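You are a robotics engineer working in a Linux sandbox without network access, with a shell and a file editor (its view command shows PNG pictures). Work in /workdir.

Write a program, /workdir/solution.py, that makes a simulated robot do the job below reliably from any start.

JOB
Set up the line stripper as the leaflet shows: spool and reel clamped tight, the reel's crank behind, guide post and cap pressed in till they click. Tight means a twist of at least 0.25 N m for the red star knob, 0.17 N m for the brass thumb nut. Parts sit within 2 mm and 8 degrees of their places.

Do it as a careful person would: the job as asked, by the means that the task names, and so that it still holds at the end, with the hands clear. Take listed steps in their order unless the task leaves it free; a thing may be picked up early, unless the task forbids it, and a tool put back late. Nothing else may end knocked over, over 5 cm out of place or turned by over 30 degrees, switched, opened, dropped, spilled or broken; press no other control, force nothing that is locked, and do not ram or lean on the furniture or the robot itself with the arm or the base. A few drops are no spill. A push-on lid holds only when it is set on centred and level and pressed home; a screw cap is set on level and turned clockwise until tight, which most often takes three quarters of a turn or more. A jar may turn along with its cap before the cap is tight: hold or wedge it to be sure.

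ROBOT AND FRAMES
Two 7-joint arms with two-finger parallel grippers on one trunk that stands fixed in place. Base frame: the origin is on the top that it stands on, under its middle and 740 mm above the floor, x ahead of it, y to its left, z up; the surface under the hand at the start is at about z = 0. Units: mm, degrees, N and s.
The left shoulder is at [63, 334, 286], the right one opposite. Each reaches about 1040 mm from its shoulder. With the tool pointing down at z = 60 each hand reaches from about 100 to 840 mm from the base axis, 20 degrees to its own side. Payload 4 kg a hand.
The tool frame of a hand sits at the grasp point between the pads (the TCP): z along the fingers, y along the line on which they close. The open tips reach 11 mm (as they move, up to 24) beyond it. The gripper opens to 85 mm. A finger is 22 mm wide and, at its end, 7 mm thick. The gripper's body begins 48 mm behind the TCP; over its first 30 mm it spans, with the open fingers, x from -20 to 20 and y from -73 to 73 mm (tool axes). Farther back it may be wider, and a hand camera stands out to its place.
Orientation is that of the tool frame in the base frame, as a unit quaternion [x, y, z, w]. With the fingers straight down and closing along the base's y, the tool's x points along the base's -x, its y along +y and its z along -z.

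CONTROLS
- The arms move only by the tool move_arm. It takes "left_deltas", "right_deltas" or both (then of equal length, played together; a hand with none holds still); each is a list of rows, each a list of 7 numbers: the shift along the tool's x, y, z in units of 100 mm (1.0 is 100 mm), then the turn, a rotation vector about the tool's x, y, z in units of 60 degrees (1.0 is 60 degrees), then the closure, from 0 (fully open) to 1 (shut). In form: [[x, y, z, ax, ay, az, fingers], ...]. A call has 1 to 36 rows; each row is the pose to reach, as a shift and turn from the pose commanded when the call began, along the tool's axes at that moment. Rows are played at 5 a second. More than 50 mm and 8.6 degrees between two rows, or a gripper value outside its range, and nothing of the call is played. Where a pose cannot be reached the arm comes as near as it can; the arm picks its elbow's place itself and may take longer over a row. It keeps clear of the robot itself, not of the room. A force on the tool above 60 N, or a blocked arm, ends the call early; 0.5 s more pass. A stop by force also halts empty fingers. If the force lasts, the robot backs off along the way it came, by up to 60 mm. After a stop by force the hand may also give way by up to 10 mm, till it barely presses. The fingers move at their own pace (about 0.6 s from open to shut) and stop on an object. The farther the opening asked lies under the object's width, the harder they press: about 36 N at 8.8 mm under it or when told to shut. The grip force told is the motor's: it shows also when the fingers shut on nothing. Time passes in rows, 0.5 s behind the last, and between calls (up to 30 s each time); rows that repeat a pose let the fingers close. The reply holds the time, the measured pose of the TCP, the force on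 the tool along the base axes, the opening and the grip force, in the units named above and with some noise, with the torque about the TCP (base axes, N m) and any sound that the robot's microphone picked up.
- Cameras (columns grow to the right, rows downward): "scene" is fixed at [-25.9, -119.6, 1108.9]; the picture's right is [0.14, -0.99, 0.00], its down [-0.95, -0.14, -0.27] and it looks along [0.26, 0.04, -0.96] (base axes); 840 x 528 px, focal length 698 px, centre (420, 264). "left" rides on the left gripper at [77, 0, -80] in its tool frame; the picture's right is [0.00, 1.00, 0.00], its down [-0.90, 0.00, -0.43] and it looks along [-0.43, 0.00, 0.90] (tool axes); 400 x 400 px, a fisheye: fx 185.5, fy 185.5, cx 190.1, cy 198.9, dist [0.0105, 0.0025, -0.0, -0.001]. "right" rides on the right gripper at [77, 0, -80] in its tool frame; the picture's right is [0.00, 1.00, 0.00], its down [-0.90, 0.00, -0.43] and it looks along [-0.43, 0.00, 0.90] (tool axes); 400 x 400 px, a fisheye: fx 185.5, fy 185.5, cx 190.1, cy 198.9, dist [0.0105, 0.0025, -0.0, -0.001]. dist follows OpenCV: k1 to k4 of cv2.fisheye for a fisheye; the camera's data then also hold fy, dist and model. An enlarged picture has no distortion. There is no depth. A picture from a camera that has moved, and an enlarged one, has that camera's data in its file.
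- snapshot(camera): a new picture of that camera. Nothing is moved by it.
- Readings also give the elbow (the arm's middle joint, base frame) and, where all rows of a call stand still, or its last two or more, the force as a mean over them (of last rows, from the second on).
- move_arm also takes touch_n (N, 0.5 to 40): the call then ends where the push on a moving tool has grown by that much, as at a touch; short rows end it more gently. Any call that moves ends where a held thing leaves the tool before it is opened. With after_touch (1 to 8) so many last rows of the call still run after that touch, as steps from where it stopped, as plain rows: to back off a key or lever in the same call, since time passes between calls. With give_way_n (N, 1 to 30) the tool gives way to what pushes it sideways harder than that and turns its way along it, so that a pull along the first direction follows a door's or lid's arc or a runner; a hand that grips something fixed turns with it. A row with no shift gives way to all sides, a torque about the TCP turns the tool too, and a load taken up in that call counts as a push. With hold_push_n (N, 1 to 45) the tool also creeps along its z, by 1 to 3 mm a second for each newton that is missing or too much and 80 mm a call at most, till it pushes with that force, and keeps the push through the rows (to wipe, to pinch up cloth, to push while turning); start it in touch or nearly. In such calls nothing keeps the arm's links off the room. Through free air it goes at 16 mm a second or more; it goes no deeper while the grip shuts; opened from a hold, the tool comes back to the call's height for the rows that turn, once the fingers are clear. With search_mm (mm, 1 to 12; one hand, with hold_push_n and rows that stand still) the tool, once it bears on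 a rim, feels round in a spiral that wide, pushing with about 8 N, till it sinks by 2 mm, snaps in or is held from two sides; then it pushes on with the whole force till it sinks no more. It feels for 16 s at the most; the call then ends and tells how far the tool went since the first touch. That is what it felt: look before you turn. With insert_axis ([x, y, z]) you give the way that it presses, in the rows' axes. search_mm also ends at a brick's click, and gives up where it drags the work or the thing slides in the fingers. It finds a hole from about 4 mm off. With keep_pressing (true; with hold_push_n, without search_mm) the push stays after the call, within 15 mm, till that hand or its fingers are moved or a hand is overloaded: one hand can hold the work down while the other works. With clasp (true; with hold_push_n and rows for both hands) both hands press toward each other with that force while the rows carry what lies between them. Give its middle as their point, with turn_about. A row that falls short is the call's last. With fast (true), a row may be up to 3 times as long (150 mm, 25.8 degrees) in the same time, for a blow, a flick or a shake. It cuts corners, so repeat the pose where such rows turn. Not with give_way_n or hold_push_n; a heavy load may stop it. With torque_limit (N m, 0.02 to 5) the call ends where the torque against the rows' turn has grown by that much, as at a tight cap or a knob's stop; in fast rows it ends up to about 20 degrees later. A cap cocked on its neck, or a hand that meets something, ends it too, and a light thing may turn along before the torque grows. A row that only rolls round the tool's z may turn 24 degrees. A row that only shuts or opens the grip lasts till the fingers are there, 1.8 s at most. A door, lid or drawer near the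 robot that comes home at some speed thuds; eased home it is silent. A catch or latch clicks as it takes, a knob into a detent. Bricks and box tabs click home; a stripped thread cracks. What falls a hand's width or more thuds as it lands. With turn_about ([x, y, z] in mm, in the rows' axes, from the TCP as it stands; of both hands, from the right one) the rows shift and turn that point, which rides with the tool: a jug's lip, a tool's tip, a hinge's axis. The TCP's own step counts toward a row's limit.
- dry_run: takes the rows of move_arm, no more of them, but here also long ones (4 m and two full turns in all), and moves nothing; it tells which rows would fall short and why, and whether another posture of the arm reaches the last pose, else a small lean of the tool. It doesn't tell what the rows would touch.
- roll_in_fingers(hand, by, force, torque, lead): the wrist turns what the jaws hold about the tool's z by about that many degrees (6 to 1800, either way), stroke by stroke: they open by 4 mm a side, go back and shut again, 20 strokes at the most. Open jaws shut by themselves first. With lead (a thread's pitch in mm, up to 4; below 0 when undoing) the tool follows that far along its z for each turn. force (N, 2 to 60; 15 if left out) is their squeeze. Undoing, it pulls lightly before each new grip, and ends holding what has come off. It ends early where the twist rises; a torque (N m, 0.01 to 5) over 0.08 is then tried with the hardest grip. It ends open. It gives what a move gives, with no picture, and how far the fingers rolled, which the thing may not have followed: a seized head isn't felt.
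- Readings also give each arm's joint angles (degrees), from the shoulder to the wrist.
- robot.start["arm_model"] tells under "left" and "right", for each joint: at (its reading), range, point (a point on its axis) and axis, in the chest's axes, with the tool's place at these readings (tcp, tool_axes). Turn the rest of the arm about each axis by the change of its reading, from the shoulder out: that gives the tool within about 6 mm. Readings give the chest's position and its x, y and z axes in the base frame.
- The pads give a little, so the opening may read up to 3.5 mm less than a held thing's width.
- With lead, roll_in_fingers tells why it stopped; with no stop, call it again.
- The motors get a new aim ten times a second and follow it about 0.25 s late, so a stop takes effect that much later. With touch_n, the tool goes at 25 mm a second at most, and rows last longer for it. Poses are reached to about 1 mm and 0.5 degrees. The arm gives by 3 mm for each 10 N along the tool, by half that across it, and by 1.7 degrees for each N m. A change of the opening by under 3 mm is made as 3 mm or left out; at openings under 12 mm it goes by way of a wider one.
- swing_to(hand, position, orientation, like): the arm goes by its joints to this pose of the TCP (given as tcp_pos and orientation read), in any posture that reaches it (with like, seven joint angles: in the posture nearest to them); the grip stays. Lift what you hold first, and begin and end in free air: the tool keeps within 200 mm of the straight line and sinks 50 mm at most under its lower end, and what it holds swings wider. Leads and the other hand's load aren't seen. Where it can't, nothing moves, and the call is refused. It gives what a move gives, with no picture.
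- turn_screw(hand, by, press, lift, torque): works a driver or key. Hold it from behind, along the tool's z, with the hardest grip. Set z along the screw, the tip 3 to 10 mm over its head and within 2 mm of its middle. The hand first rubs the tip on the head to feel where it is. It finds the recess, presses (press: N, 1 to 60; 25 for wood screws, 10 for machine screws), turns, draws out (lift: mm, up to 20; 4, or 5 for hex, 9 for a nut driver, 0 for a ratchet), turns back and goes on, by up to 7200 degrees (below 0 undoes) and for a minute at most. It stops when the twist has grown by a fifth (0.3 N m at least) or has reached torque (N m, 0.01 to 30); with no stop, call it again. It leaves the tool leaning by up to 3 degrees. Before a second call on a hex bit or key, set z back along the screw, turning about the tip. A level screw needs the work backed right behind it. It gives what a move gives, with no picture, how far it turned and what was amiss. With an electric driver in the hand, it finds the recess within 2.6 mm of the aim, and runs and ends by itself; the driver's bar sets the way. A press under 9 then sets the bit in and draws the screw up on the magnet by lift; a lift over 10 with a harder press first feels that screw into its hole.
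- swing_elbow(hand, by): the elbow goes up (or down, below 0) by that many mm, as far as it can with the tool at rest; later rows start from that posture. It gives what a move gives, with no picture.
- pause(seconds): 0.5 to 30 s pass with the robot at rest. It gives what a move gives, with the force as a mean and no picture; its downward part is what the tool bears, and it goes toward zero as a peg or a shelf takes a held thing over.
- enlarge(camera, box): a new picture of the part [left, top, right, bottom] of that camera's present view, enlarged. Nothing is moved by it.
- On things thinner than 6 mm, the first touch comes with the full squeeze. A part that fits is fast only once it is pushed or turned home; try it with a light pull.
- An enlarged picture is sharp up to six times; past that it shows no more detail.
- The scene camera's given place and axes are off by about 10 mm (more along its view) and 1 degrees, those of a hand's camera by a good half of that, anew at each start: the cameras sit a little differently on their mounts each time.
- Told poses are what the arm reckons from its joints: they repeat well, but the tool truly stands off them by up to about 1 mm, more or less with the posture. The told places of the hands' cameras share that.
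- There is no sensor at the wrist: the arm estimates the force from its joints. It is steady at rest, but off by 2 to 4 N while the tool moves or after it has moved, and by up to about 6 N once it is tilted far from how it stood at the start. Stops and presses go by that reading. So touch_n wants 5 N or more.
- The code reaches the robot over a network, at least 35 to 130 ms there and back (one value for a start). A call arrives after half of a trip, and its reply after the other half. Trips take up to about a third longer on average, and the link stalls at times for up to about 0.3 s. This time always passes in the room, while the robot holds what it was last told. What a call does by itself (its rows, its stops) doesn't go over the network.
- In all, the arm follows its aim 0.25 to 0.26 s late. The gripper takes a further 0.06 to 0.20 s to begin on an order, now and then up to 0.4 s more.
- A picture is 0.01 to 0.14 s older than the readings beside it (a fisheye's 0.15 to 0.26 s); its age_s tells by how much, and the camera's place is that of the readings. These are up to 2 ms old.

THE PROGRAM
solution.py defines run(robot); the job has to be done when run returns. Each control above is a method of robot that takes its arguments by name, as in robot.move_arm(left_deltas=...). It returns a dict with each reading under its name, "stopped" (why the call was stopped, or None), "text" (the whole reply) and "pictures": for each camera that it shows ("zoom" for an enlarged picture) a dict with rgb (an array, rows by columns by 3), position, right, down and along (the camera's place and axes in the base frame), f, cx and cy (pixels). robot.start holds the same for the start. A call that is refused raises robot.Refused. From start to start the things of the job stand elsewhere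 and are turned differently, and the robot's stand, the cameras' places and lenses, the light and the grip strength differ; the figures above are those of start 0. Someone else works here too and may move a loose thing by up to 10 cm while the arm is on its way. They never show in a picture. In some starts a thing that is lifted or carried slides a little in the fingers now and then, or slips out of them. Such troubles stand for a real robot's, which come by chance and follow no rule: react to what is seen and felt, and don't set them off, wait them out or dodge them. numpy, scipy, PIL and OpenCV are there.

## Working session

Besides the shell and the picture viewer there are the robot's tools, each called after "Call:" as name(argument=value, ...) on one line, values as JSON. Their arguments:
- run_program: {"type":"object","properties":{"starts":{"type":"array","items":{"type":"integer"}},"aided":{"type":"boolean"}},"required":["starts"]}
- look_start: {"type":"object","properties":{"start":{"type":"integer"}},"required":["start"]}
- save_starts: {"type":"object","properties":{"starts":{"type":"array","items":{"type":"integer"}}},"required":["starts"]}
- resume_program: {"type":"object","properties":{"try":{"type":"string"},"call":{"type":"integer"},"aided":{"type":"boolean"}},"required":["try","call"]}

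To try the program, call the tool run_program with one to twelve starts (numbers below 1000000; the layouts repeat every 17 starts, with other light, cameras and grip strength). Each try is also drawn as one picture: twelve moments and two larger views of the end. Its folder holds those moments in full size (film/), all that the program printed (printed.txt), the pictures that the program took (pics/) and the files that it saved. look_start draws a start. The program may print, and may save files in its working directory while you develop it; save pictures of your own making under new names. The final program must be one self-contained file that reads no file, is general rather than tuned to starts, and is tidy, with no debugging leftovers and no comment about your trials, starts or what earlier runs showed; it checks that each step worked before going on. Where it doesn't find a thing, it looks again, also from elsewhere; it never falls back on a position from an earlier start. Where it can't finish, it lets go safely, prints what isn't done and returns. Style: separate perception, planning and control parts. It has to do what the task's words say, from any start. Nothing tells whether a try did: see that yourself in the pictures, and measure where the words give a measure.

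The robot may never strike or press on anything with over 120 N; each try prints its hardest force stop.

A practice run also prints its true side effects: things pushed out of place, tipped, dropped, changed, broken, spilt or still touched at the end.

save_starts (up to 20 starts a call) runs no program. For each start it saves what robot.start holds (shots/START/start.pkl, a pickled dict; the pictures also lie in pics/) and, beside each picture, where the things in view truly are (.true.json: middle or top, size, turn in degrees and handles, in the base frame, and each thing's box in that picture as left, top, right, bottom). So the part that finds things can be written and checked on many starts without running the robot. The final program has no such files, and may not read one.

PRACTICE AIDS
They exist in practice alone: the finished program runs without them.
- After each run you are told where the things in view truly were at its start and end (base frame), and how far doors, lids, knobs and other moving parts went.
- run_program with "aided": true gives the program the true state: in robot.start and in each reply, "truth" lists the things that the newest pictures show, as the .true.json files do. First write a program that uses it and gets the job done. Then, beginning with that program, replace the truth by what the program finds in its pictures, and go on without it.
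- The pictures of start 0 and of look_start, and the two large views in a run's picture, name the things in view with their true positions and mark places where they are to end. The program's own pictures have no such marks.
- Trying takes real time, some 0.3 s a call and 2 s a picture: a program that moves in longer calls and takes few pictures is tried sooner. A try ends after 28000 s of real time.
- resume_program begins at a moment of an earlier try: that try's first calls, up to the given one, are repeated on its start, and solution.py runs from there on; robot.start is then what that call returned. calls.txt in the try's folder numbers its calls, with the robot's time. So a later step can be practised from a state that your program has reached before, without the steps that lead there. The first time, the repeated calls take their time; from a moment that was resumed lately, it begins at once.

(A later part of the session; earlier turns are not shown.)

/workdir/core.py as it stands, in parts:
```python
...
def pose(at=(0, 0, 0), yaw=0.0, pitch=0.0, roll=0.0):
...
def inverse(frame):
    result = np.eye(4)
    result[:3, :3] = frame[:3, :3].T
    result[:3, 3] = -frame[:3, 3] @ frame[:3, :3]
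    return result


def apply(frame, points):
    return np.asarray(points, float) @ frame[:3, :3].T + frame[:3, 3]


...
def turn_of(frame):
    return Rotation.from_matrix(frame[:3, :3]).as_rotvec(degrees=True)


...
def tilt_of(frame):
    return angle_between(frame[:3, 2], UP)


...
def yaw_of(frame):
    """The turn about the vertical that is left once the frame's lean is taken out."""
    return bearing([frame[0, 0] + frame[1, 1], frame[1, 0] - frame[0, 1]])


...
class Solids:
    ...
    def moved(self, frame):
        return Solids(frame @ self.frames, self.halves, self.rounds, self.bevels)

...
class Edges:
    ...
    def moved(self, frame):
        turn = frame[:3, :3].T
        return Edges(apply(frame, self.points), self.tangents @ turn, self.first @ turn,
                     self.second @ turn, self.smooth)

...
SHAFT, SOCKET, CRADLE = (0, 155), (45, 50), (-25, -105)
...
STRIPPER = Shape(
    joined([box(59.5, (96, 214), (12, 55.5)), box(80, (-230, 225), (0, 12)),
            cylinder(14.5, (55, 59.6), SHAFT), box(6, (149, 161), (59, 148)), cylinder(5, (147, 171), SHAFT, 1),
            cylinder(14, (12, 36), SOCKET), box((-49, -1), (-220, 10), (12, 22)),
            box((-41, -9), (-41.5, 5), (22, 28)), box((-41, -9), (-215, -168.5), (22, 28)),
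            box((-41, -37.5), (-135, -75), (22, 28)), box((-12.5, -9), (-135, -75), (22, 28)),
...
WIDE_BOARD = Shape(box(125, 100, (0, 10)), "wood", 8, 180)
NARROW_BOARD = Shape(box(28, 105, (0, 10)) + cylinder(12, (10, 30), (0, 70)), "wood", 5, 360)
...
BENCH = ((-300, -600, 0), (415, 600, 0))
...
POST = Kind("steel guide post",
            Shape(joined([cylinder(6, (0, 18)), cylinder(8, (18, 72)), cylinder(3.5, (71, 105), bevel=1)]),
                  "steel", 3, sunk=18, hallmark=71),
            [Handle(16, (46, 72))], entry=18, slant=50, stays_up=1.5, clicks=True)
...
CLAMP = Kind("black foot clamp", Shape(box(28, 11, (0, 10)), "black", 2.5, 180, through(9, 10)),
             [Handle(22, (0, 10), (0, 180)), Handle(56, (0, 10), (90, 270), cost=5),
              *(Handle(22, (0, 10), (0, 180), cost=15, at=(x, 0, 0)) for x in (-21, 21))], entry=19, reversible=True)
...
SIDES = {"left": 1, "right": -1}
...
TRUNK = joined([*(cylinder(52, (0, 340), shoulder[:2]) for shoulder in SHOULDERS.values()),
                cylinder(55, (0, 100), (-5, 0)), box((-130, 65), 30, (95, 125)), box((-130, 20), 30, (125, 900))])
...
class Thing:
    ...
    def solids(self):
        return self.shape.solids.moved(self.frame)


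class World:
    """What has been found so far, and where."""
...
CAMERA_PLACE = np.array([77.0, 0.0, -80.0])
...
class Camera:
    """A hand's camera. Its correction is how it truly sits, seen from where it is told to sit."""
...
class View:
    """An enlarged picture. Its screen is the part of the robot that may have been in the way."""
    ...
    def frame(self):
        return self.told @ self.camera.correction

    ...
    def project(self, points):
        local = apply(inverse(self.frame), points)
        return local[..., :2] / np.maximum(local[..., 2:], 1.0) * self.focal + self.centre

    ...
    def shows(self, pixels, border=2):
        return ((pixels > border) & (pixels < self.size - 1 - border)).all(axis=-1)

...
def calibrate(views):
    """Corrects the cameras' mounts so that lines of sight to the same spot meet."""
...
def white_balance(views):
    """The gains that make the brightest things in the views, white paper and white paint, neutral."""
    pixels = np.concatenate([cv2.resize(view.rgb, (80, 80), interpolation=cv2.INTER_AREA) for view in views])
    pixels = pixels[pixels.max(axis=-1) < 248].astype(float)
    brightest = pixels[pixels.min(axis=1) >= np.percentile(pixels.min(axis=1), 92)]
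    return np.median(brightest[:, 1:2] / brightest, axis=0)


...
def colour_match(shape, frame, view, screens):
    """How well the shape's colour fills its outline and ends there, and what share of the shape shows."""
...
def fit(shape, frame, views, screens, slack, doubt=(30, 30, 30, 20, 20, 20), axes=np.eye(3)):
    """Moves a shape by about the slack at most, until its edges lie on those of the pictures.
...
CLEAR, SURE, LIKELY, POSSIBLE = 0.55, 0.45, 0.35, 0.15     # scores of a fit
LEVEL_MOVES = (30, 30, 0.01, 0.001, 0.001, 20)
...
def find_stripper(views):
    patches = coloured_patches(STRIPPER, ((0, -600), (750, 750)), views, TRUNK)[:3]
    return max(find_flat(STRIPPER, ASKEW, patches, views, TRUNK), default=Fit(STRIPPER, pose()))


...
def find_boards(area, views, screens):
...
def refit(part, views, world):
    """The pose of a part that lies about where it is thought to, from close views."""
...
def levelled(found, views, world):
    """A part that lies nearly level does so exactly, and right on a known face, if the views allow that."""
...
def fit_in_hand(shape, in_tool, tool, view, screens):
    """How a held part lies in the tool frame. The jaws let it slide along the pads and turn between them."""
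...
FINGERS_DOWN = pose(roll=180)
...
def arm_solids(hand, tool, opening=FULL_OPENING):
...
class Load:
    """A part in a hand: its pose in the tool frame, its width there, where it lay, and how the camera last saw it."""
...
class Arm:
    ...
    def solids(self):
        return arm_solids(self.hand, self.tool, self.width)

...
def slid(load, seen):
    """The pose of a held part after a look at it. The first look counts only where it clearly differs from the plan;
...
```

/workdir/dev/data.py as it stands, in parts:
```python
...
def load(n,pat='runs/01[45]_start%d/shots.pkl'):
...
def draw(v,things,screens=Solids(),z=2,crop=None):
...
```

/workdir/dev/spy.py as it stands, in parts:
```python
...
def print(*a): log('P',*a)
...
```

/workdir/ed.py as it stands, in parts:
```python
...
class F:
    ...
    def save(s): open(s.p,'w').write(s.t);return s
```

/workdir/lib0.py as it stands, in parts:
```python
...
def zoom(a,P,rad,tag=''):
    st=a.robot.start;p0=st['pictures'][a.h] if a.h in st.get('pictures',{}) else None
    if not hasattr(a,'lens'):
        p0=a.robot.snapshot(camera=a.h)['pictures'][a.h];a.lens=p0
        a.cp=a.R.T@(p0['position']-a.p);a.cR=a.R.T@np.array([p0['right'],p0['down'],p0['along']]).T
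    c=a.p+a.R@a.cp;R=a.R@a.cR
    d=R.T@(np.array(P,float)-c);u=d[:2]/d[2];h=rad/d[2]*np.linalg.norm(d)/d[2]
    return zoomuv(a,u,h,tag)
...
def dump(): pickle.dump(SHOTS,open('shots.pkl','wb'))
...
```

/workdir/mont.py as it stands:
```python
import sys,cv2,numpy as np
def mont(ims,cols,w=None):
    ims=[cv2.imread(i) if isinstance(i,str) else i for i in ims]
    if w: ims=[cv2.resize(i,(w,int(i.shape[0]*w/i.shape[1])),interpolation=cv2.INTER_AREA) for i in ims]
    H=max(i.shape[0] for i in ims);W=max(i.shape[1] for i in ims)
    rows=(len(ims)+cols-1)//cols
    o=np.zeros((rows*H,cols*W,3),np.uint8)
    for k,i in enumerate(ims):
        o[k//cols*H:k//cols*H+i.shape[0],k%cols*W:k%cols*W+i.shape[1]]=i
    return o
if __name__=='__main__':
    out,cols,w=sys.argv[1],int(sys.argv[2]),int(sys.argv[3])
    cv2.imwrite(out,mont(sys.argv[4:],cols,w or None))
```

```bash
cd /workdir && cat > tmp/a111.py <<'E'
from core import *
import json,glob,os,pickle
np.set_printoptions(precision=2,suppress=True,linewidth=200)
P='runs/030_start111/pics/'
cams={}
for h in SIDES:
    k=cams[h]=Camera.__new__(Camera);k.hand=h;k.correction=pose();k.balance=np.ones(3)
MOUNT=pose(CAMERA_PLACE, pitch=-25.5) @ pose(yaw=90)
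def view(n,h,w=85):
    j=json.load(open(P+'%03d_zoom.json'%n));j['rgb']=cv2.imread(P+'%03d_zoom.png'%n)[:,:,::-1]
    v=View(j,cams[h],TRUNK);tool=v.told@inverse(MOUNT)
    v=View(j,cams[h],arm_solids(h,tool,w));v.tool=tool;return v
nums=[int(os.path.basename(f)[:3]) for f in sorted(glob.glob(P+'*zoom.json'))]
views=[view(n,'left' if n<38 or n>100 else 'right') for n in nums if n<120]
for h in SIDES: cams[h].balance=white_balance([v for v in views[:28] if v.camera is cams[h]])
calibrate(views)
for h in SIDES: print(h,cams[h].correction[:3,3],turn_of(cams[h].correction))
S=find_stripper(views);print(S.frame[:3,3],yaw_of(S.frame),S.score,'socket',apply(S.frame,(*SOCKET,36)))
pickle.dump(({h:(c.correction,c.balance) for h,c in cams.items()},S.frame),open('tmp/a111.pkl','wb'))
for n in (466,469,479,482,488,498,512,516,523,527):
    v=view(n,'right');T=v.tool;print(n,T[:3,3],yaw_of(T@FINGERS_DOWN),tilt_of(T@FINGERS_DOWN))
E
timeout 500 ./py tmp/a111.py; cat dev/showfit.py; cat dev/data.py | head -40
```

```text
left [3.21 0.55 7.21] [-1.22 -0.34 -0.34]
right [ 3.39 -4.8 7.99] [ 0.4 -0.27 0.03]
[ 285.2 -100.43 -0. ] 0.10326996060363322 0.44275545628928126 socket [330.11 -50.35 36. ]
466 [405.12 -58.46 262.62] -60.0727338815464 0.14267230170607184
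469 [469.77 -39.82 221.57] 59.650902972161354 19.83382870052756
479 [ 430.93 -107.19 139.42] -74.98777019781028 0.2860879297221877
482 [ 430.61 -107.76 84.23] -75.01737987880155 0.29080890690686145
488 [331.58 -58.17 126.32] -75.12946128018946 12.673860450824527
498 [330.94 -52.66 118.64] -75.8202351626559 4.1951589182809075
512 [ 337.81 -126.48 92.24] -75.1595563229316 4.726886118861987
516 [ 337.46 -126.79 95.01] -75.15082621520298 4.704157105558437
523 [ 338.1 -126.56 95.86] -75.16427930962988 4.744407280940667
527 [ 337.82 -127.17 95.44] -75.13846757931817 4.721970660650177
from dev.rr import *
ims=[]
for a in sys.argv[2:]:
    st,c=map(int,a.split(':'));R=Run(int(sys.argv[1]),st)
    e=[e for e in R.ev('refit') if c in e[3]][0];k=KINDS[e[1]];W=world_from(e[4]);V=[R.view(c) for c in e[3]]
    f=refit(Thing(k.shape,e[2],k,handled=e[7]),V,W);print(a,apply(e[2],k.shape.middle),tilt_of(e[2]),f.middle,tilt_of(f.frame),f.score)
    for v in V[:2]: ims+=[draw(v,[(k.shape,f.frame)],W.screens,crop=280)]
save(ims,4)
import pickle,glob,sys,time
sys.path.insert(0,'/workdir')
from core import *
from mont import mont
np.set_printoptions(precision=2,suppress=True,linewidth=200)
def load(n,pat='runs/01[45]_start%d/shots.pkl'):
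    D=pickle.load(open(sorted(glob.glob(pat%n))[-1] if isinstance(n,int) else n+'/shots.pkl','rb'))
    cams={}
    for h in SIDES:
        c=cams[h]=Camera.__new__(Camera);c.hand=h;c.correction=pose();c.balance=np.ones(3)
    V=[]
    for p in D['pics']:
        v=View(p,cams[p['hand']],joined(arm_solids(h,*s) for h,s in p['state'].items()));v.tag=p['tag'];v.pic=p;V.append(v)
    return V,cams,D['truth']
def save(ims,cols,name='a',w=None): cv2.imwrite(f'/workdir/tmp/{name}.png',mont([np.ascontiguousarray(i[:,:,::-1]) for i in ims],cols,w))
ALL=[0,1,2,3,4,5,6,7,8,9,10,11,12,13,15]
KINDS={k.name:k for k,_ in STEPS}
def loadc(n):
    V,c,T=load(n);B=pickle.load(open('/workdir/tmp/cal.pkl','rb'))[n]
    c['left'].correction=twist(B[:3],B[3:6]);c['right'].correction=twist(B[6:9],B[9:])
    for k in c.values(): k.balance=white_balance([v for v in V if v.camera is k and v.tag=='cal'])
    return V,c,T
def pmap(f,xs):
    from multiprocessing import Pool
    cv2.setNumThreads(1)
    with Pool(2) as p: return p.map(f,xs,1)
def draw(v,things,screens=Solids(),z=2,crop=None):
    im=cv2.resize(v.rgb,None,fx=z,fy=z,interpolation=cv2.INTER_CUBIC)
    for shape,frame in things:
        e=v.visible(shape.edges.moved(frame),shape.solids.moved(frame)+screens+v.screen)
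        for p in v.project(e.points): cv2.circle(im,tuple(int(x) for x in ((p+.5)*z-.5)*16),14,(255,0,255),-1,cv2.LINE_AA,4)
    if crop:
        shape,frame=things[0];m=apply(frame,shape.middle);c=v.project(m)*z;r=shape.radius*v.scale(m)*z*1.25
        im=cv2.resize(cv2.getRectSubPix(im,(int(2*r),int(2*r)),tuple(map(float,c))),(crop,crop),interpolation=cv2.INTER_AREA)
    return im
def true_frames(t):
    s=KINDS[t['name']].shape
    if t['tilt']<2: return [pose(t['centre'],t['yaw'])@pose(-s.middle)]
    return [twist(t['centre'],heading(a)*t['tilt'])@pose(yaw=t['yaw'])@pose(-s.middle) for a in range(0,360,30)]
```

```bash
cd /workdir && cat > tmp/b111.py <<'E'
from dev.data import *
import json,os
P='runs/030_start111/pics/'
C,SF=pickle.load(open('tmp/a111.pkl','rb'))
cams={}
for h in SIDES:
    k=cams[h]=Camera.__new__(Camera);k.hand=h;k.correction,k.balance=C[h]
MOUNT=pose(CAMERA_PLACE, pitch=-25.5) @ pose(yaw=90)
def view(n,h,w=85):
    j=json.load(open(P+'%03d_zoom.json'%n));j['rgb']=cv2.imread(P+'%03d_zoom.png'%n)[:,:,::-1]
    v=View(j,cams[h],TRUNK);tool=v.told@inverse(MOUNT)
    v=View(j,cams[h],arm_solids(h,tool,w));v.tool=tool;return v
W=World([Thing(STRIPPER,SF),Thing(NARROW_BOARD,pose((428,-177,0),-3))])
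sh=POST.shape
part=Thing(sh,pose((432,-107,12.5)),POST)
V=[view(466,'right'),view(469,'right')]
f=refit(part,V,W);print('refit',f.frame[:3,3],tilt_of(f.frame),f.score)
V.append(view(479,'right',30))
f=levelled(fit(sh,f.frame,V,W.screens,2),V,W);print('conf',f.frame[:3,3],tilt_of(f.frame),f.score)
v=view(482,'right',15)
load=Load(part,inverse(v.tool)@f.frame,15,f.frame);first=load.in_tool
ims=[]
def show(F): return f"mid {apply(F,sh.middle)} bottom {F[:3,3]} turn {turn_of(F@inverse(first))}"
print(show(first))
for n in (482,488,498,512,516,523):
    v=view(n,'right',15)
    exp=load.seen.frame if load.seen else load.in_tool
    for name,doubt in (('slide',(20, 0.5, 20, 0.3, 0.5, 0.5)),('turn', (20, 0.5, 20, 0.3, 15, 5))):
        g=fit(sh,v.tool@first,[v],W.screens,2.5,doubt,v.tool[:3,:3]);print('   from plan',name,show(inverse(v.tool)@g.frame),'%.2f %.2f'%(g.score,g.agreement))
    seen=fit_in_hand(sh,exp,v.tool,v,W.screens)
    if seen.score>=LIKELY: load.in_tool=slid(load,seen);load.seen=seen
    print(n,'seen',show(seen.frame),'%.2f'%seen.score,'\n    ->',show(load.in_tool))
    if n in(482,488,498): ims+=[draw(v,[(sh,v.tool@first)],W.screens)[150:750,250:550],draw(v,[(sh,v.tool@seen.frame)],W.screens)[150:750,250:550]]
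save(ims,6)
E
timeout 500 ./py tmp/b111.py
```

```text
refit [ 435.82 -102.65 7.74] 0.0 0.08013943606492957
conf [ 435.54 -103.06 7.46] 0.0 0.12523714845422257
mid [-3.38 -5.94 24.26] bottom [-3.64 -5.86 76.76] turn [0. 0. 0.]
 from plan slide mid [-7.62 -6.15 28.3 ] bottom [-7.89 -6.02 80.8 ] turn [-0.06 -0.01 -0. ] 0.15 0.25
 from plan turn mid [-7.49 -6.12 28. ] bottom [-8.33 -6.01 80.49] turn [-0.04 -0.64 0. ] 0.15 0.25
482 seen mid [-5.98 -6.03 24.44] bottom [-8.71 -5.95 76.86] turn [-0.01 -2.7 0. ] 0.24 
 -> mid [-3.38 -5.94 24.26] bottom [-3.64 -5.86 76.76] turn [0. 0. 0.]
 from plan slide mid [-6.94 -6.18 25.63] bottom [-7.2 -6.05 78.13] turn [-0.05 -0. -0. ] 0.24 0.29
 from plan turn mid [-5.88 -6.1 24.75] bottom [-7.01 -5.98 77.24] turn [-0.04 -0.95 0. ] 0.24 0.30
488 seen mid [-6.94 -6.18 25.63] bottom [-7.2 -6.05 78.13] turn [-0.05 -0. -0. ] 0.29 
 -> mid [-3.38 -5.94 24.26] bottom [-3.64 -5.86 76.76] turn [0. 0. 0.]
 from plan slide mid [-3.45 -6.1 24.33] bottom [-3.72 -6.06 76.82] turn [ 0.05 -0.02 0. ] 0.22 0.26
 from plan turn mid [-7.13 -6.33 27.64] bottom [-5.97 -6.28 80.12] turn [ 0.03 1.54 -0. ] 0.22 0.24
498 seen mid [-3.45 -6.1 24.33] bottom [-3.72 -6.06 76.82] turn [ 0.05 -0.02 0. ] 0.26 
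 -> mid [-3.38 -5.94 24.26] bottom [-3.64 -5.86 76.76] turn [0. 0. 0.]
 from plan slide mid [-4.5 -6.18 23.71] bottom [-4.75 -6.1 76.21] turn [-0.01 -0. -0. ] 0.20 0.27
 from plan turn mid [-3.02 -6.1 23.9 ] bottom [-1.66 -5.95 76.38] turn [-0.07 1.77 -0. ] 0.21 0.27
512 seen mid [-4.5 -6.18 23.71] bottom [-4.75 -6.1 76.21] turn [-0.01 -0. -0. ] 0.27 
 -> mid [-3.38 -5.94 24.26] bottom [-3.64 -5.86 76.76] turn [0. 0. 0.]
 from plan slide mid [-6.06 -6.27 26.61] bottom [-6.3 -6.18 79.11] turn [-0.01 0.01 -0. ] 0.22 0.28
 from plan turn mid [-6.51 -6.3 27.13] bottom [-6.34 -6.2 79.63] turn [-0.02 0.46 -0. ] 0.23 0.29
516 seen mid [-6.06 -6.27 26.61] bottom [-6.3 -6.18 79.11] turn [-0.01 0.01 -0. ] 0.28 
 -> mid [-3.38 -5.94 24.26] bottom [-3.64 -5.86 76.76] turn [0. 0. 0.]
 from plan slide mid [-5.26 -6.21 25.65] bottom [-5.52 -6.1 78.15] turn [-0.03 -0. -0. ] 0.22 0.27
 from plan turn mid [-3.26 -6.1 23.48] bottom [-4.64 -6.02 75.96] turn [-0. -1.23 0. ] 0.21 0.28
523 seen mid [-5.26 -6.21 25.65] bottom [-5.52 -6.1 78.15] turn [-0.03 -0. -0. ] 0.27 
 -> mid [-3.38 -5.94 24.26] bottom [-3.64 -5.86 76.76] turn [0. 0. 0.]
```

View /workdir/tmp/a.png

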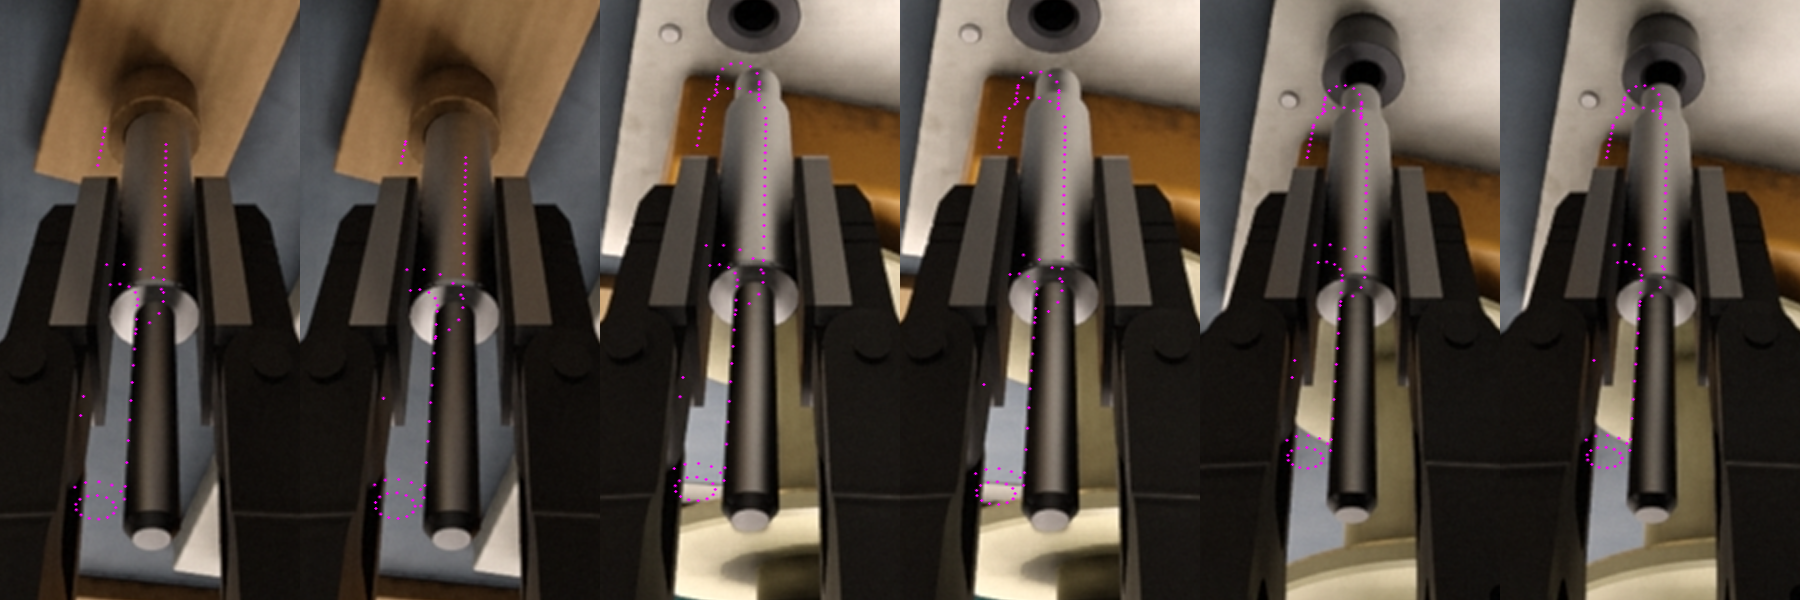

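```bash
cd /workdir && sed -i "s/V=\[view(466,'right'),view(469,'right')\]/V=[view(466,'left'),view(469,'left')]/" tmp/b111.py && timeout 500 ./py tmp/b111.py
```

```text
refit [ 431.99 -108.05 12.41] 1.9090959104164224e-06 0.6018707926492404
conf [ 431.92 -108.11 12.41] 1.7075472925031877e-06 0.4776896398091387
mid [ 0.58 -1.15 19.32] bottom [ 0.32 -1.07 71.82] turn [0. 0. 0.]
 from plan slide mid [ 4.32 -0.66 17.09] bottom [ 4.07 -0.65 69.59] turn [0.07 0. 0. ] 0.17 0.31
 from plan turn mid [ 6.44 -0.7 14.32] bottom [ 2.07 -0.79 66.64] turn [ 0.18 -4.5 0.01] 0.19 0.35
482 seen mid [-13.51 -0.85 32.1 ] bottom [-1.91 -1.24 83.3 ] turn [ 0.51 13.04 -0.05] 0.39 
 -> mid [-3.67 -1. 19.32] bottom [ 7.92 -1.39 70.52] turn [ 0.51 13.04 -0.05]
 from plan slide mid [-3.71 -0.56 22.94] bottom [-4. -0.44 75.44] turn [-0.05 -0.04 -0. ] 0.32 0.39
 from plan turn mid [-0.5 -0.41 18.76] bottom [-2.21 -0.19 71.24] turn [-0.16 -1.59 0. ] 0.25 0.30
488 seen mid [-15.24 -0.82 33.05] bottom [-3.5 -0.91 84.22] turn [ 0.18 13.2 -0.02] 0.44 
 -> mid [-5.41 -1. 20.27] bottom [ 6.19 -1.39 71.47] turn [ 0.51 13.04 -0.05]
 from plan slide mid [-0.73 -0.46 20.05] bottom [-1.01 -0.17 72.55] turn [-0.24 -0.02 -0. ] 0.23 0.25
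 from plan turn mid [-2.69 -0.51 21.36] bottom [-1.24 -0.25 73.84] turn [-0.2 1.86 -0. ] 0.24 0.27
498 seen mid [-5.35 0.15 20.84] bottom [-0.11 -0.22 73.08] turn [ 0.49 6.02 -0.06] 0.59 
 -> mid [ 4.48 -1. 8.06] bottom [ 9.73 -1.37 60.3 ] turn [ 0.49 6.02 -0.06]
 from plan slide mid [-0.3 -0.41 19.59] bottom [-0.55 -0.12 72.09] turn [-0.23 0.02 -0. ] 0.24 0.27
 from plan turn mid [ 3.59 -0.49 16.43] bottom [ 0.86 -0.15 68.86] turn [-0.28 -2.7 -0. ] 0.32 0.38
512 seen mid [-4.96 0.27 23.58] bottom [-2.02 0.04 76. ] turn [ 0.34 3.48 -0.06] 0.73 
 -> mid [ 4.88 -1. 10.8 ] bottom [ 7.81 -1.23 63.22] turn [ 0.34 3.48 -0.06]
 from plan slide mid [-0.43 -0.45 19.89] bottom [-0.68 -0.15 72.39] turn [-0.25 -0. -0. ] 0.26 0.31
 from plan turn mid [-3.17 -0.41 22.07] bottom [-1.52 -0.08 74.55] turn [-0.28 2.08 -0. ] 0.24 0.29
516 seen mid [-4.94 0.28 23.47] bottom [-2.01 0.08 75.89] turn [ 0.29 3.48 -0.06] 0.73 
 -> mid [ 4.88 -1. 10.8 ] bottom [ 7.81 -1.23 63.22] turn [ 0.34 3.48 -0.06]
 from plan slide mid [-0.6 -0.44 19.96] bottom [-0.81 -0.13 72.46] turn [-0.25 0.04 -0. ] 0.25 0.29
 from plan turn mid [-1.6 -0.43 20.84] bottom [-1.05 -0.12 73.34] turn [-0.26 0.88 -0.01] 0.25 0.29
523 seen mid [-5.03 0.29 23.48] bottom [-2.09 0.1 75.89] turn [ 0.29 3.48 -0.06] 0.74 
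 -> mid [ 4.88 -1. 10.8 ] bottom [ 7.81 -1.23 63.22] turn [ 0.34 3.48 -0.06]
```

View /workdir/tmp/a.png

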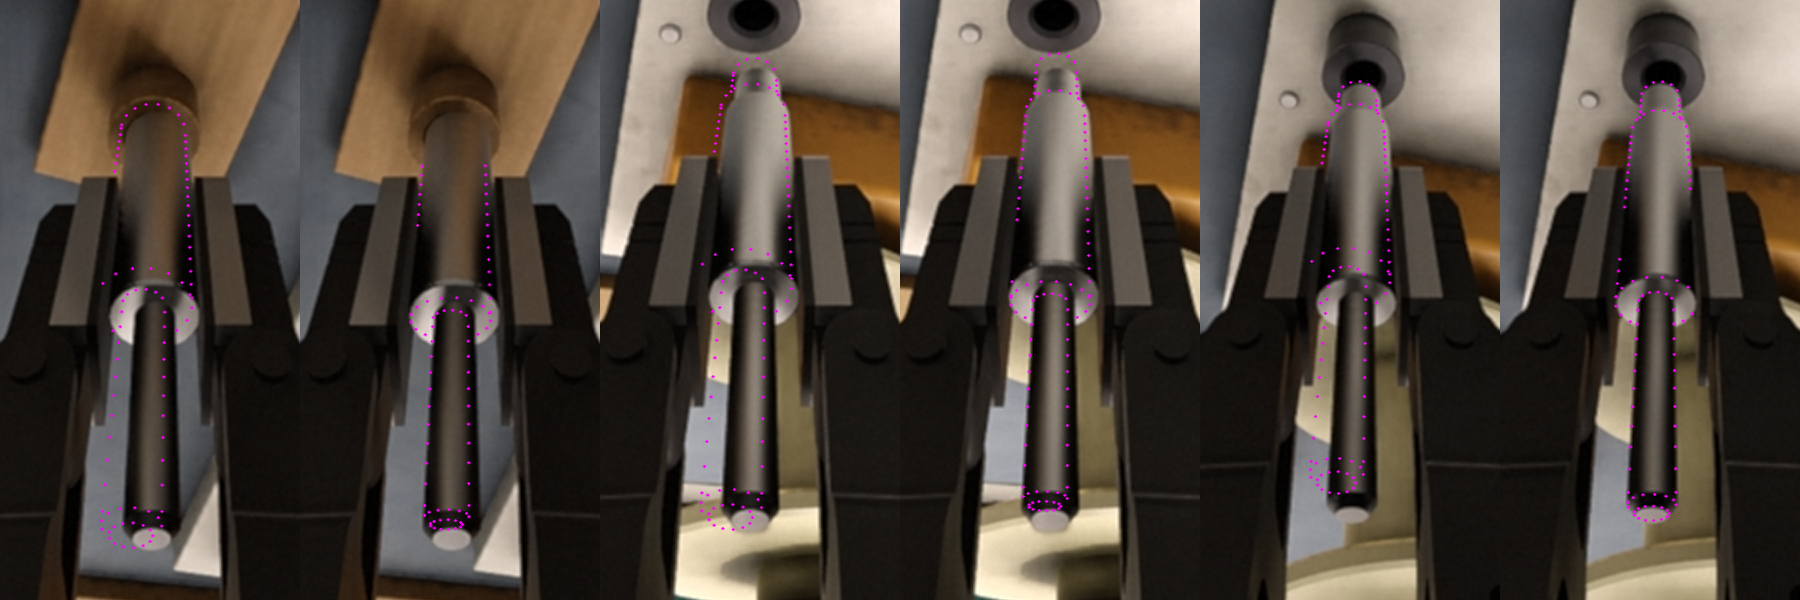

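```bash
cd /workdir
ls dev; ls runs/*/run.pkl | tr '\n' ' '; cat dev/hand*.py 2>/dev/null | head -80
```

```text
askew.py
collect.py
data.py
dropper.py
drops.py
elbow.py
hands.py
hands2.py
ik.py
lint.py
lost.py
nutexp.py
nutexp2.py
plan.py
refits.py
rr.py
scores.py
showfit.py
spy.py
swingtest.py
tr.py
tune.py
tw.py
tw2.py
x.py
runs/017_start1/run.pkl runs/017_start10/run.pkl runs/017_start6/run.pkl runs/018_start0/run.pkl runs/018_start14/run.pkl runs/018_start16/run.pkl runs/018_start3/run.pkl runs/018_start4/run.pkl runs/018_start6/run.pkl runs/019_start0/run.pkl runs/019_start14/run.pkl runs/019_start16/run.pkl runs/019_start2/run.pkl runs/019_start3/run.pkl runs/019_start4/run.pkl runs/021_start17/run.pkl runs/021_start18/run.pkl runs/021_start22/run.pkl runs/021_start24/run.pkl runs/021_start25/run.pkl runs/021_start26/run.pkl runs/021_start29/run.pkl runs/021_start32/run.pkl runs/022_start34/run.pkl runs/022_start40/run.pkl runs/022_start42/run.pkl runs/022_start44/run.pkl runs/022_start45/run.pkl runs/022_start47/run.pkl runs/023_start52/run.pkl runs/023_start53/run.pkl runs/023_start54/run.pkl runs/023_start55/run.pkl runs/023_start58/run.pkl runs/023_start60/run.pkl runs/023_start63/run.pkl runs/023_start65/run.pkl runs/026_start56/run.pkl runs/026_start57/run.pkl runs/026_start59/run.pkl runs/026_start61/run.pkl runs/026_start64/run.pkl runs/026_start66/run.pkl runs/026_start67/run.pkl runs/027_start64/run.pkl runs/029_start100/run.pkl runs/029_start106/run.pkl runs/029_start66/run.pkl # replays in-hand looks with the present code: prints the looks with notable turns
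from dev.rr import *
def job(a):
    R=Run(*a);out=[];w=None;prev=None
    for e in R.events:
        if e[0]=='refit': w=world_from(e[4]);prev=None
        if e[0]!='hand': continue
        k=KINDS[e[1]];tool=e[4];v=R.view(e[3][0]);exp=inverse(tool)@e[2]
        if prev is None: plan=exp;ld=Load(Thing(k.shape,pose(),k),exp)
        f=fit_in_hand(k.shape,ld.seen.frame if ld.seen else ld.in_tool,tool,v,w.screens)
        if f.score>=LIKELY: ld.in_tool=slid(ld,f);ld.seen=f
        tr=[t for t in v.pic['truth'] if t['name']==k.name];P=tool@ld.in_tool;m=apply(P,k.shape.middle)
        t=min(tr,key=lambda t:length(t['centre']-m)) if tr else None
        tt=turn_of(f.frame@inverse(plan))
        if length(tt)>2.5 or f.score<LIKELY: out.append(f"{a[1]} {k.name.split()[-1]} {'2nd' if prev else '1st'} s{f.score:.2f} seen {tt.round(1)} used {turn_of(ld.in_tool@inverse(plan)).round(1)} tilt est {tilt_of(P):.1f} plan {tilt_of(tool@plan):.1f} true {t and t['tilt']}")
        prev=f
    print('\n'.join(out),flush=True)
if __name__=='__main__': pmap(job,[(int(d[5:8]),int(d.split('start')[1])) for r in sys.argv[1:] for d in sorted(glob.glob(f'runs/{r}_start*'))])
from dev.rr import *
def job(a):
    R=Run(*a);out=[];w=None;prev=None
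    for e in R.events:
        if e[0]=='refit': w=world_from(e[4]);prev=None
        if e[0]!='hand': continue
        k=KINDS[e[1]];tool=e[4];v=R.view(e[3][0]);exp=inverse(tool)@e[2]
        tr=[t for t in v.pic['truth'] if t['name']==k.name];m=apply(e[2],k.shape.middle)
        t=min(tr,key=lambda t:length(t['centre']-m)) if tr else None
        tc=apply(inverse(tool),t['centre']) if t else None
        if prev is None: plan=exp;seen=None;tc0=tc
        st=seen.frame if seen else plan
        f=fit_in_hand(k.shape,st,tool,v,w.screens)
        if prev:
            fr=fit(k.shape,tool@st,[v],w.screens,0.1,(.001,)*6)
            nt=max((fit(k.shape,tool@shifted(st,d),[v],w.screens,2.5,(20,.5,20,.01,.01,.01),tool[:3,:3]) for d in ((0,0,0),f.middle-apply(st,k.shape.middle))),key=lambda f:f.agreement)
            tt=turn_of(f.frame@inverse(st));d=f.middle-apply(st,k.shape.middle);td=tc-tc0 if tc is not None and tc0 is not None else np.zeros(3)
            if length(tt)>2 or length(d)>1.2 or length(td)>2.5: out.append(f"{a[1]} {k.name.split()[-1]} free {f.score:.2f} noturn {nt.agreement:.2f} frozen {fr.agreement:.2f} turn {tt.round(1)} d {d.round(1)} dn {(apply(inverse(tool),nt.middle)-apply(st,k.shape.middle)).round(1)} true d {td.round(1)} t {t and t['tilt']} plan {tilt_of(tool@plan):.0f}")
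        if f.score>=LIKELY: seen=f
        prev=f
    print('\n'.join(out),flush=True)
if __name__=='__main__': pmap(job,[(int(d[5:8]),int(d.split('start')[1])) for r in sys.argv[1:] for d in sorted(glob.glob(f'runs/{r}_start*'))])
```

```bash
cd /workdir && cat > dev/plain.py <<'E'
# replay helper for plain (no spy) runs: Plain(run,start).view(n,hand,width)
from dev.data import *
import json,os
MOUNT=pose(CAMERA_PLACE, pitch=-25.5) @ pose(yaw=90)
class Plain:
    def __init__(s,run,start):
        s.P=f'runs/{run:03d}_start{start}/pics/';s.cams={}
        for h in SIDES:
            k=s.cams[h]=Camera.__new__(Camera);k.hand=h;k.correction=pose();k.balance=np.ones(3)
        s.nums=sorted(int(os.path.basename(f).split('_')[0]) for f in glob.glob(s.P+'*zoom.json'))
        f=f'tmp/plain_{run}_{start}.pkl'
        if not os.path.exists(f):
            wide=list(itertools.takewhile(lambda n:abs(s.js(n)['f']-s.js(s.nums[0])['f'])<1,s.nums))
            assert len(wide)==44,len(wide)
            views=[s.view(n,'left' if i<14 or i>=36 else 'right') for i,n in enumerate(wide)]
            for h in SIDES: s.cams[h].balance=white_balance([v for v in views[:28] if v.camera is s.cams[h]])
            calibrate(views);S=find_stripper(views).frame
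            B=find_boards(apply(S,BENCH),views,TRUNK+STRIPPER.solids.moved(S))
            pickle.dump(({h:(c.correction,c.balance) for h,c in s.cams.items()},S,[(b.shape is WIDE_BOARD,b.frame) for b in B]),open(f,'wb'))
        C,s.S,B=pickle.load(open(f,'rb'))
        for h in SIDES: s.cams[h].correction,s.cams[h].balance=C[h]
        s.W=World([Thing(STRIPPER,s.S)]+[Thing(WIDE_BOARD if w else NARROW_BOARD,f) for w,f in B])
    def js(s,n): return json.load(open(s.P+'%03d_zoom.json'%n))
    def view(s,n,h,w=85):
        j=s.js(n);j['rgb']=cv2.imread(s.P+'%03d_zoom.png'%n)[:,:,::-1]
        tool=View(j,s.cams[h],TRUNK).told@inverse(MOUNT)
        v=View(j,s.cams[h],arm_solids(h,tool,w));v.tool=tool;return v
    def times(s):
        t=[float(l.split()[1]) for l in open(s.P+'../calls.txt') if 'enlarge' in l]
        return dict(zip(s.nums,t))
    def sheet(s,t0,t1,cols=8,w=190,skipwide=True):
        ims=[]
        for n,t in s.times().items():
            if t0<=t<=t1 and not(skipwide and abs(s.js(n)['f']-s.js(s.nums[0])['f'])<.5):
                im=cv2.resize(cv2.imread(s.P+'%03d_zoom.png'%n),(w,w),interpolation=cv2.INTER_AREA);cv2.putText(im,'%d %ds'%(n,t),(3,14),0,.45,(0,255,255),1);ims.append(im)
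        cv2.imwrite('tmp/a.png',mont(ims,cols));return len(ims)
if __name__=='__main__': print(Plain(*map(int,sys.argv[1:3])).sheet(*map(int,sys.argv[3:])))
E
timeout 500 ./py dev/plain.py 30 108 1680 2560 10 160
```

```text
74
```

View /workdir/tmp/a.png

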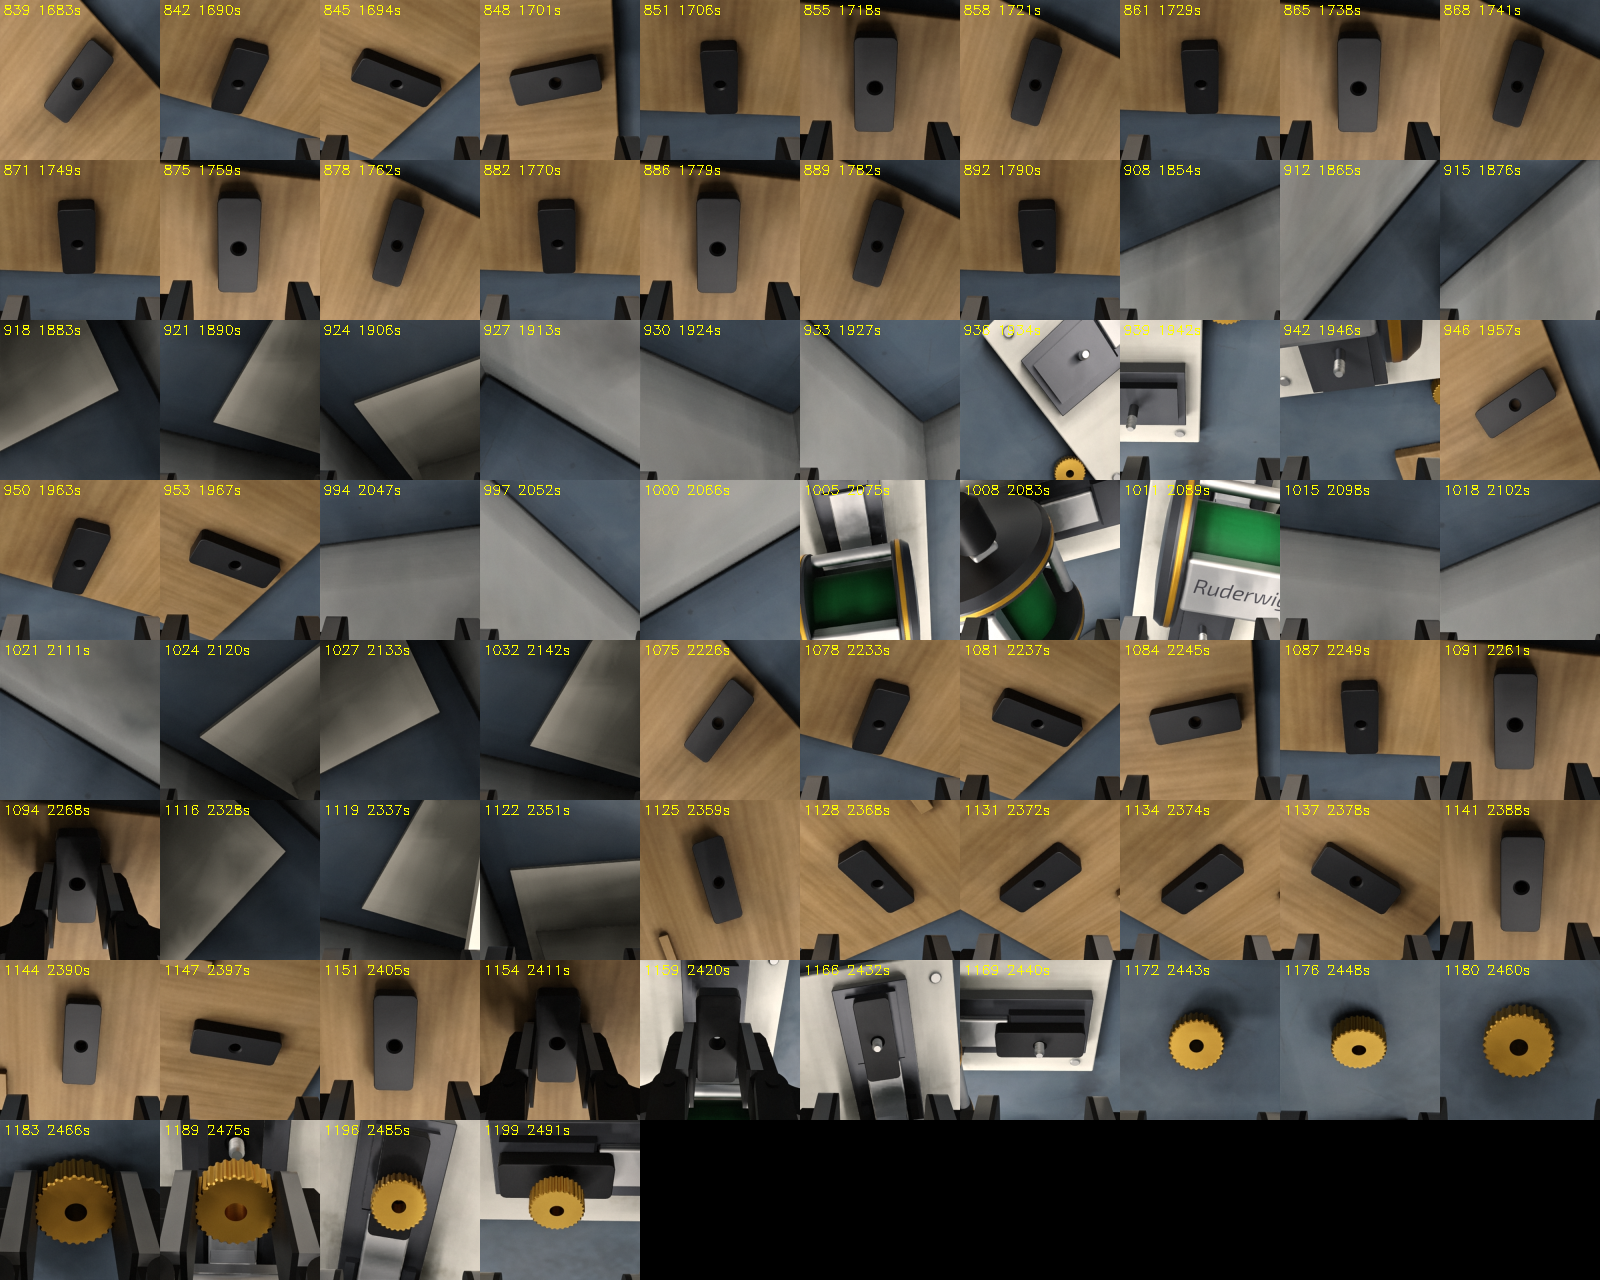

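```bash
cd /workdir && cat > tmp/a108.py <<'E'
from dev.plain import *
R=Plain(30,108);sh=CLAMP.shape
for h,c in R.cams.items(): print(h,c.balance,c.correction[:3,3],turn_of(c.correction))
for t in R.W.things: print(t.frame[:3,3],yaw_of(t.frame))
V=[R.view(858,'right'),R.view(861,'right')]
ims=[]
for p,y in (((326,-230,10),143),((345,-312,10),103)):
    f=refit(Thing(sh,pose(p,y),CLAMP),V,R.W);print(f.middle,yaw_of(f.frame),f.score,f.agreement)
    for n in (855,865,875,1091):
        v=R.view(n,'right',36)
        g=fit(sh,f.frame,[v],R.W.screens,3,LEVEL_MOVES);print('  ',n,g.middle,g.score,g.agreement,colour_match(sh,g.frame,v,v.screen))
        px=v.project(apply(g.frame,(15,0,10))).astype(int)
        if v.shows(px):
            c=v.rgb[px[1]-5:px[1]+5,px[0]-5:px[0]+5].mean(axis=(0,1));b=np.log(c*v.camera.balance+8);print('     ',c,b[0]-b[1],b[2]-b[1],b[1]-np.log(255))
            ims+=[draw(v,[(sh,g.frame)],R.W.screens,crop=380)]
save(ims,4)
E
timeout 500 ./py tmp/a108.py
```

```text
left [1.02 1. 1. ] [ 3.49 -1.35 7.76] [-0.05 -0.44 -0.08]
right [0.95 1. 1.08] [-4.94 1.98 -1.42] [ 0.22 -0.13 -0.61]
[233.36 149.35 0. ] 0.20284864955229123
[ 367.61 -247.91 0. ] 7.307571350239594
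[321.43 549.56 0. ] -13.633982972035666
[382.91 161.38 0. ] -0.2440100533081498
[ 331.83 -251.33 15. ] -79.27664572120045 0.03882471964688011 0.0
 855 [ 330.59 -249.3 15. ] 0.04033123035461626 0.24987739429381758 (np.float64(0.2430555522441864), 0.390625)
 865 [ 330.41 -249.48 15. ] 0.04100256204489574 0.25403671727997335 (np.float64(0.2430555522441864), 0.390625)
 875 [ 330.22 -249.17 15. ] 0.03994646175299553 0.24749351027307975 (np.float64(0.2430555522441864), 0.390625)
 1091 [ 329.52 -249.67 15. ] 0.03624793412362001 0.2253332597367948 (np.float64(0.2422417551279068), 0.390625)
 [164.13 134.32 99.86] 0.14193968286687042 -0.2100097885898462 -0.5831855018008465
[ 346.28 -313.54 15. ] 103.18079648069761 0.5748144855953475 0.0
 855 [ 345.1 -310.25 15. ] 0.7113846244813232 0.7113846244813232 (np.float32(1.0), 1.0)
 [70.55 68.7 68.77] -0.02153332395280927 0.06603456898965554 -1.2013618367852157
 865 [ 345.26 -310.36 15. ] 0.6987780748189787 0.6987780748189787 (np.float32(1.0), 1.0)
 [81.98 79.99 79.59] -0.02367148323139645 0.061471595142326585 -1.0640403735009567
 875 [ 345.01 -310.09 15. ] 0.7078207212781205 0.7078207212781205 (np.float32(1.0), 1.0)
 [89.54 87.29 87.19] -0.023054450492757894 0.06549059002473623 -0.9843386717983291
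 1091 [ 344.95 -310.25 15. ] 0.7005499286773615 0.7005499286773615 (np.float32(1.0), 1.0)
 [78. 76.23 75.65] -0.025026850421288493 0.05881565636478925 -1.1077123928311536
```

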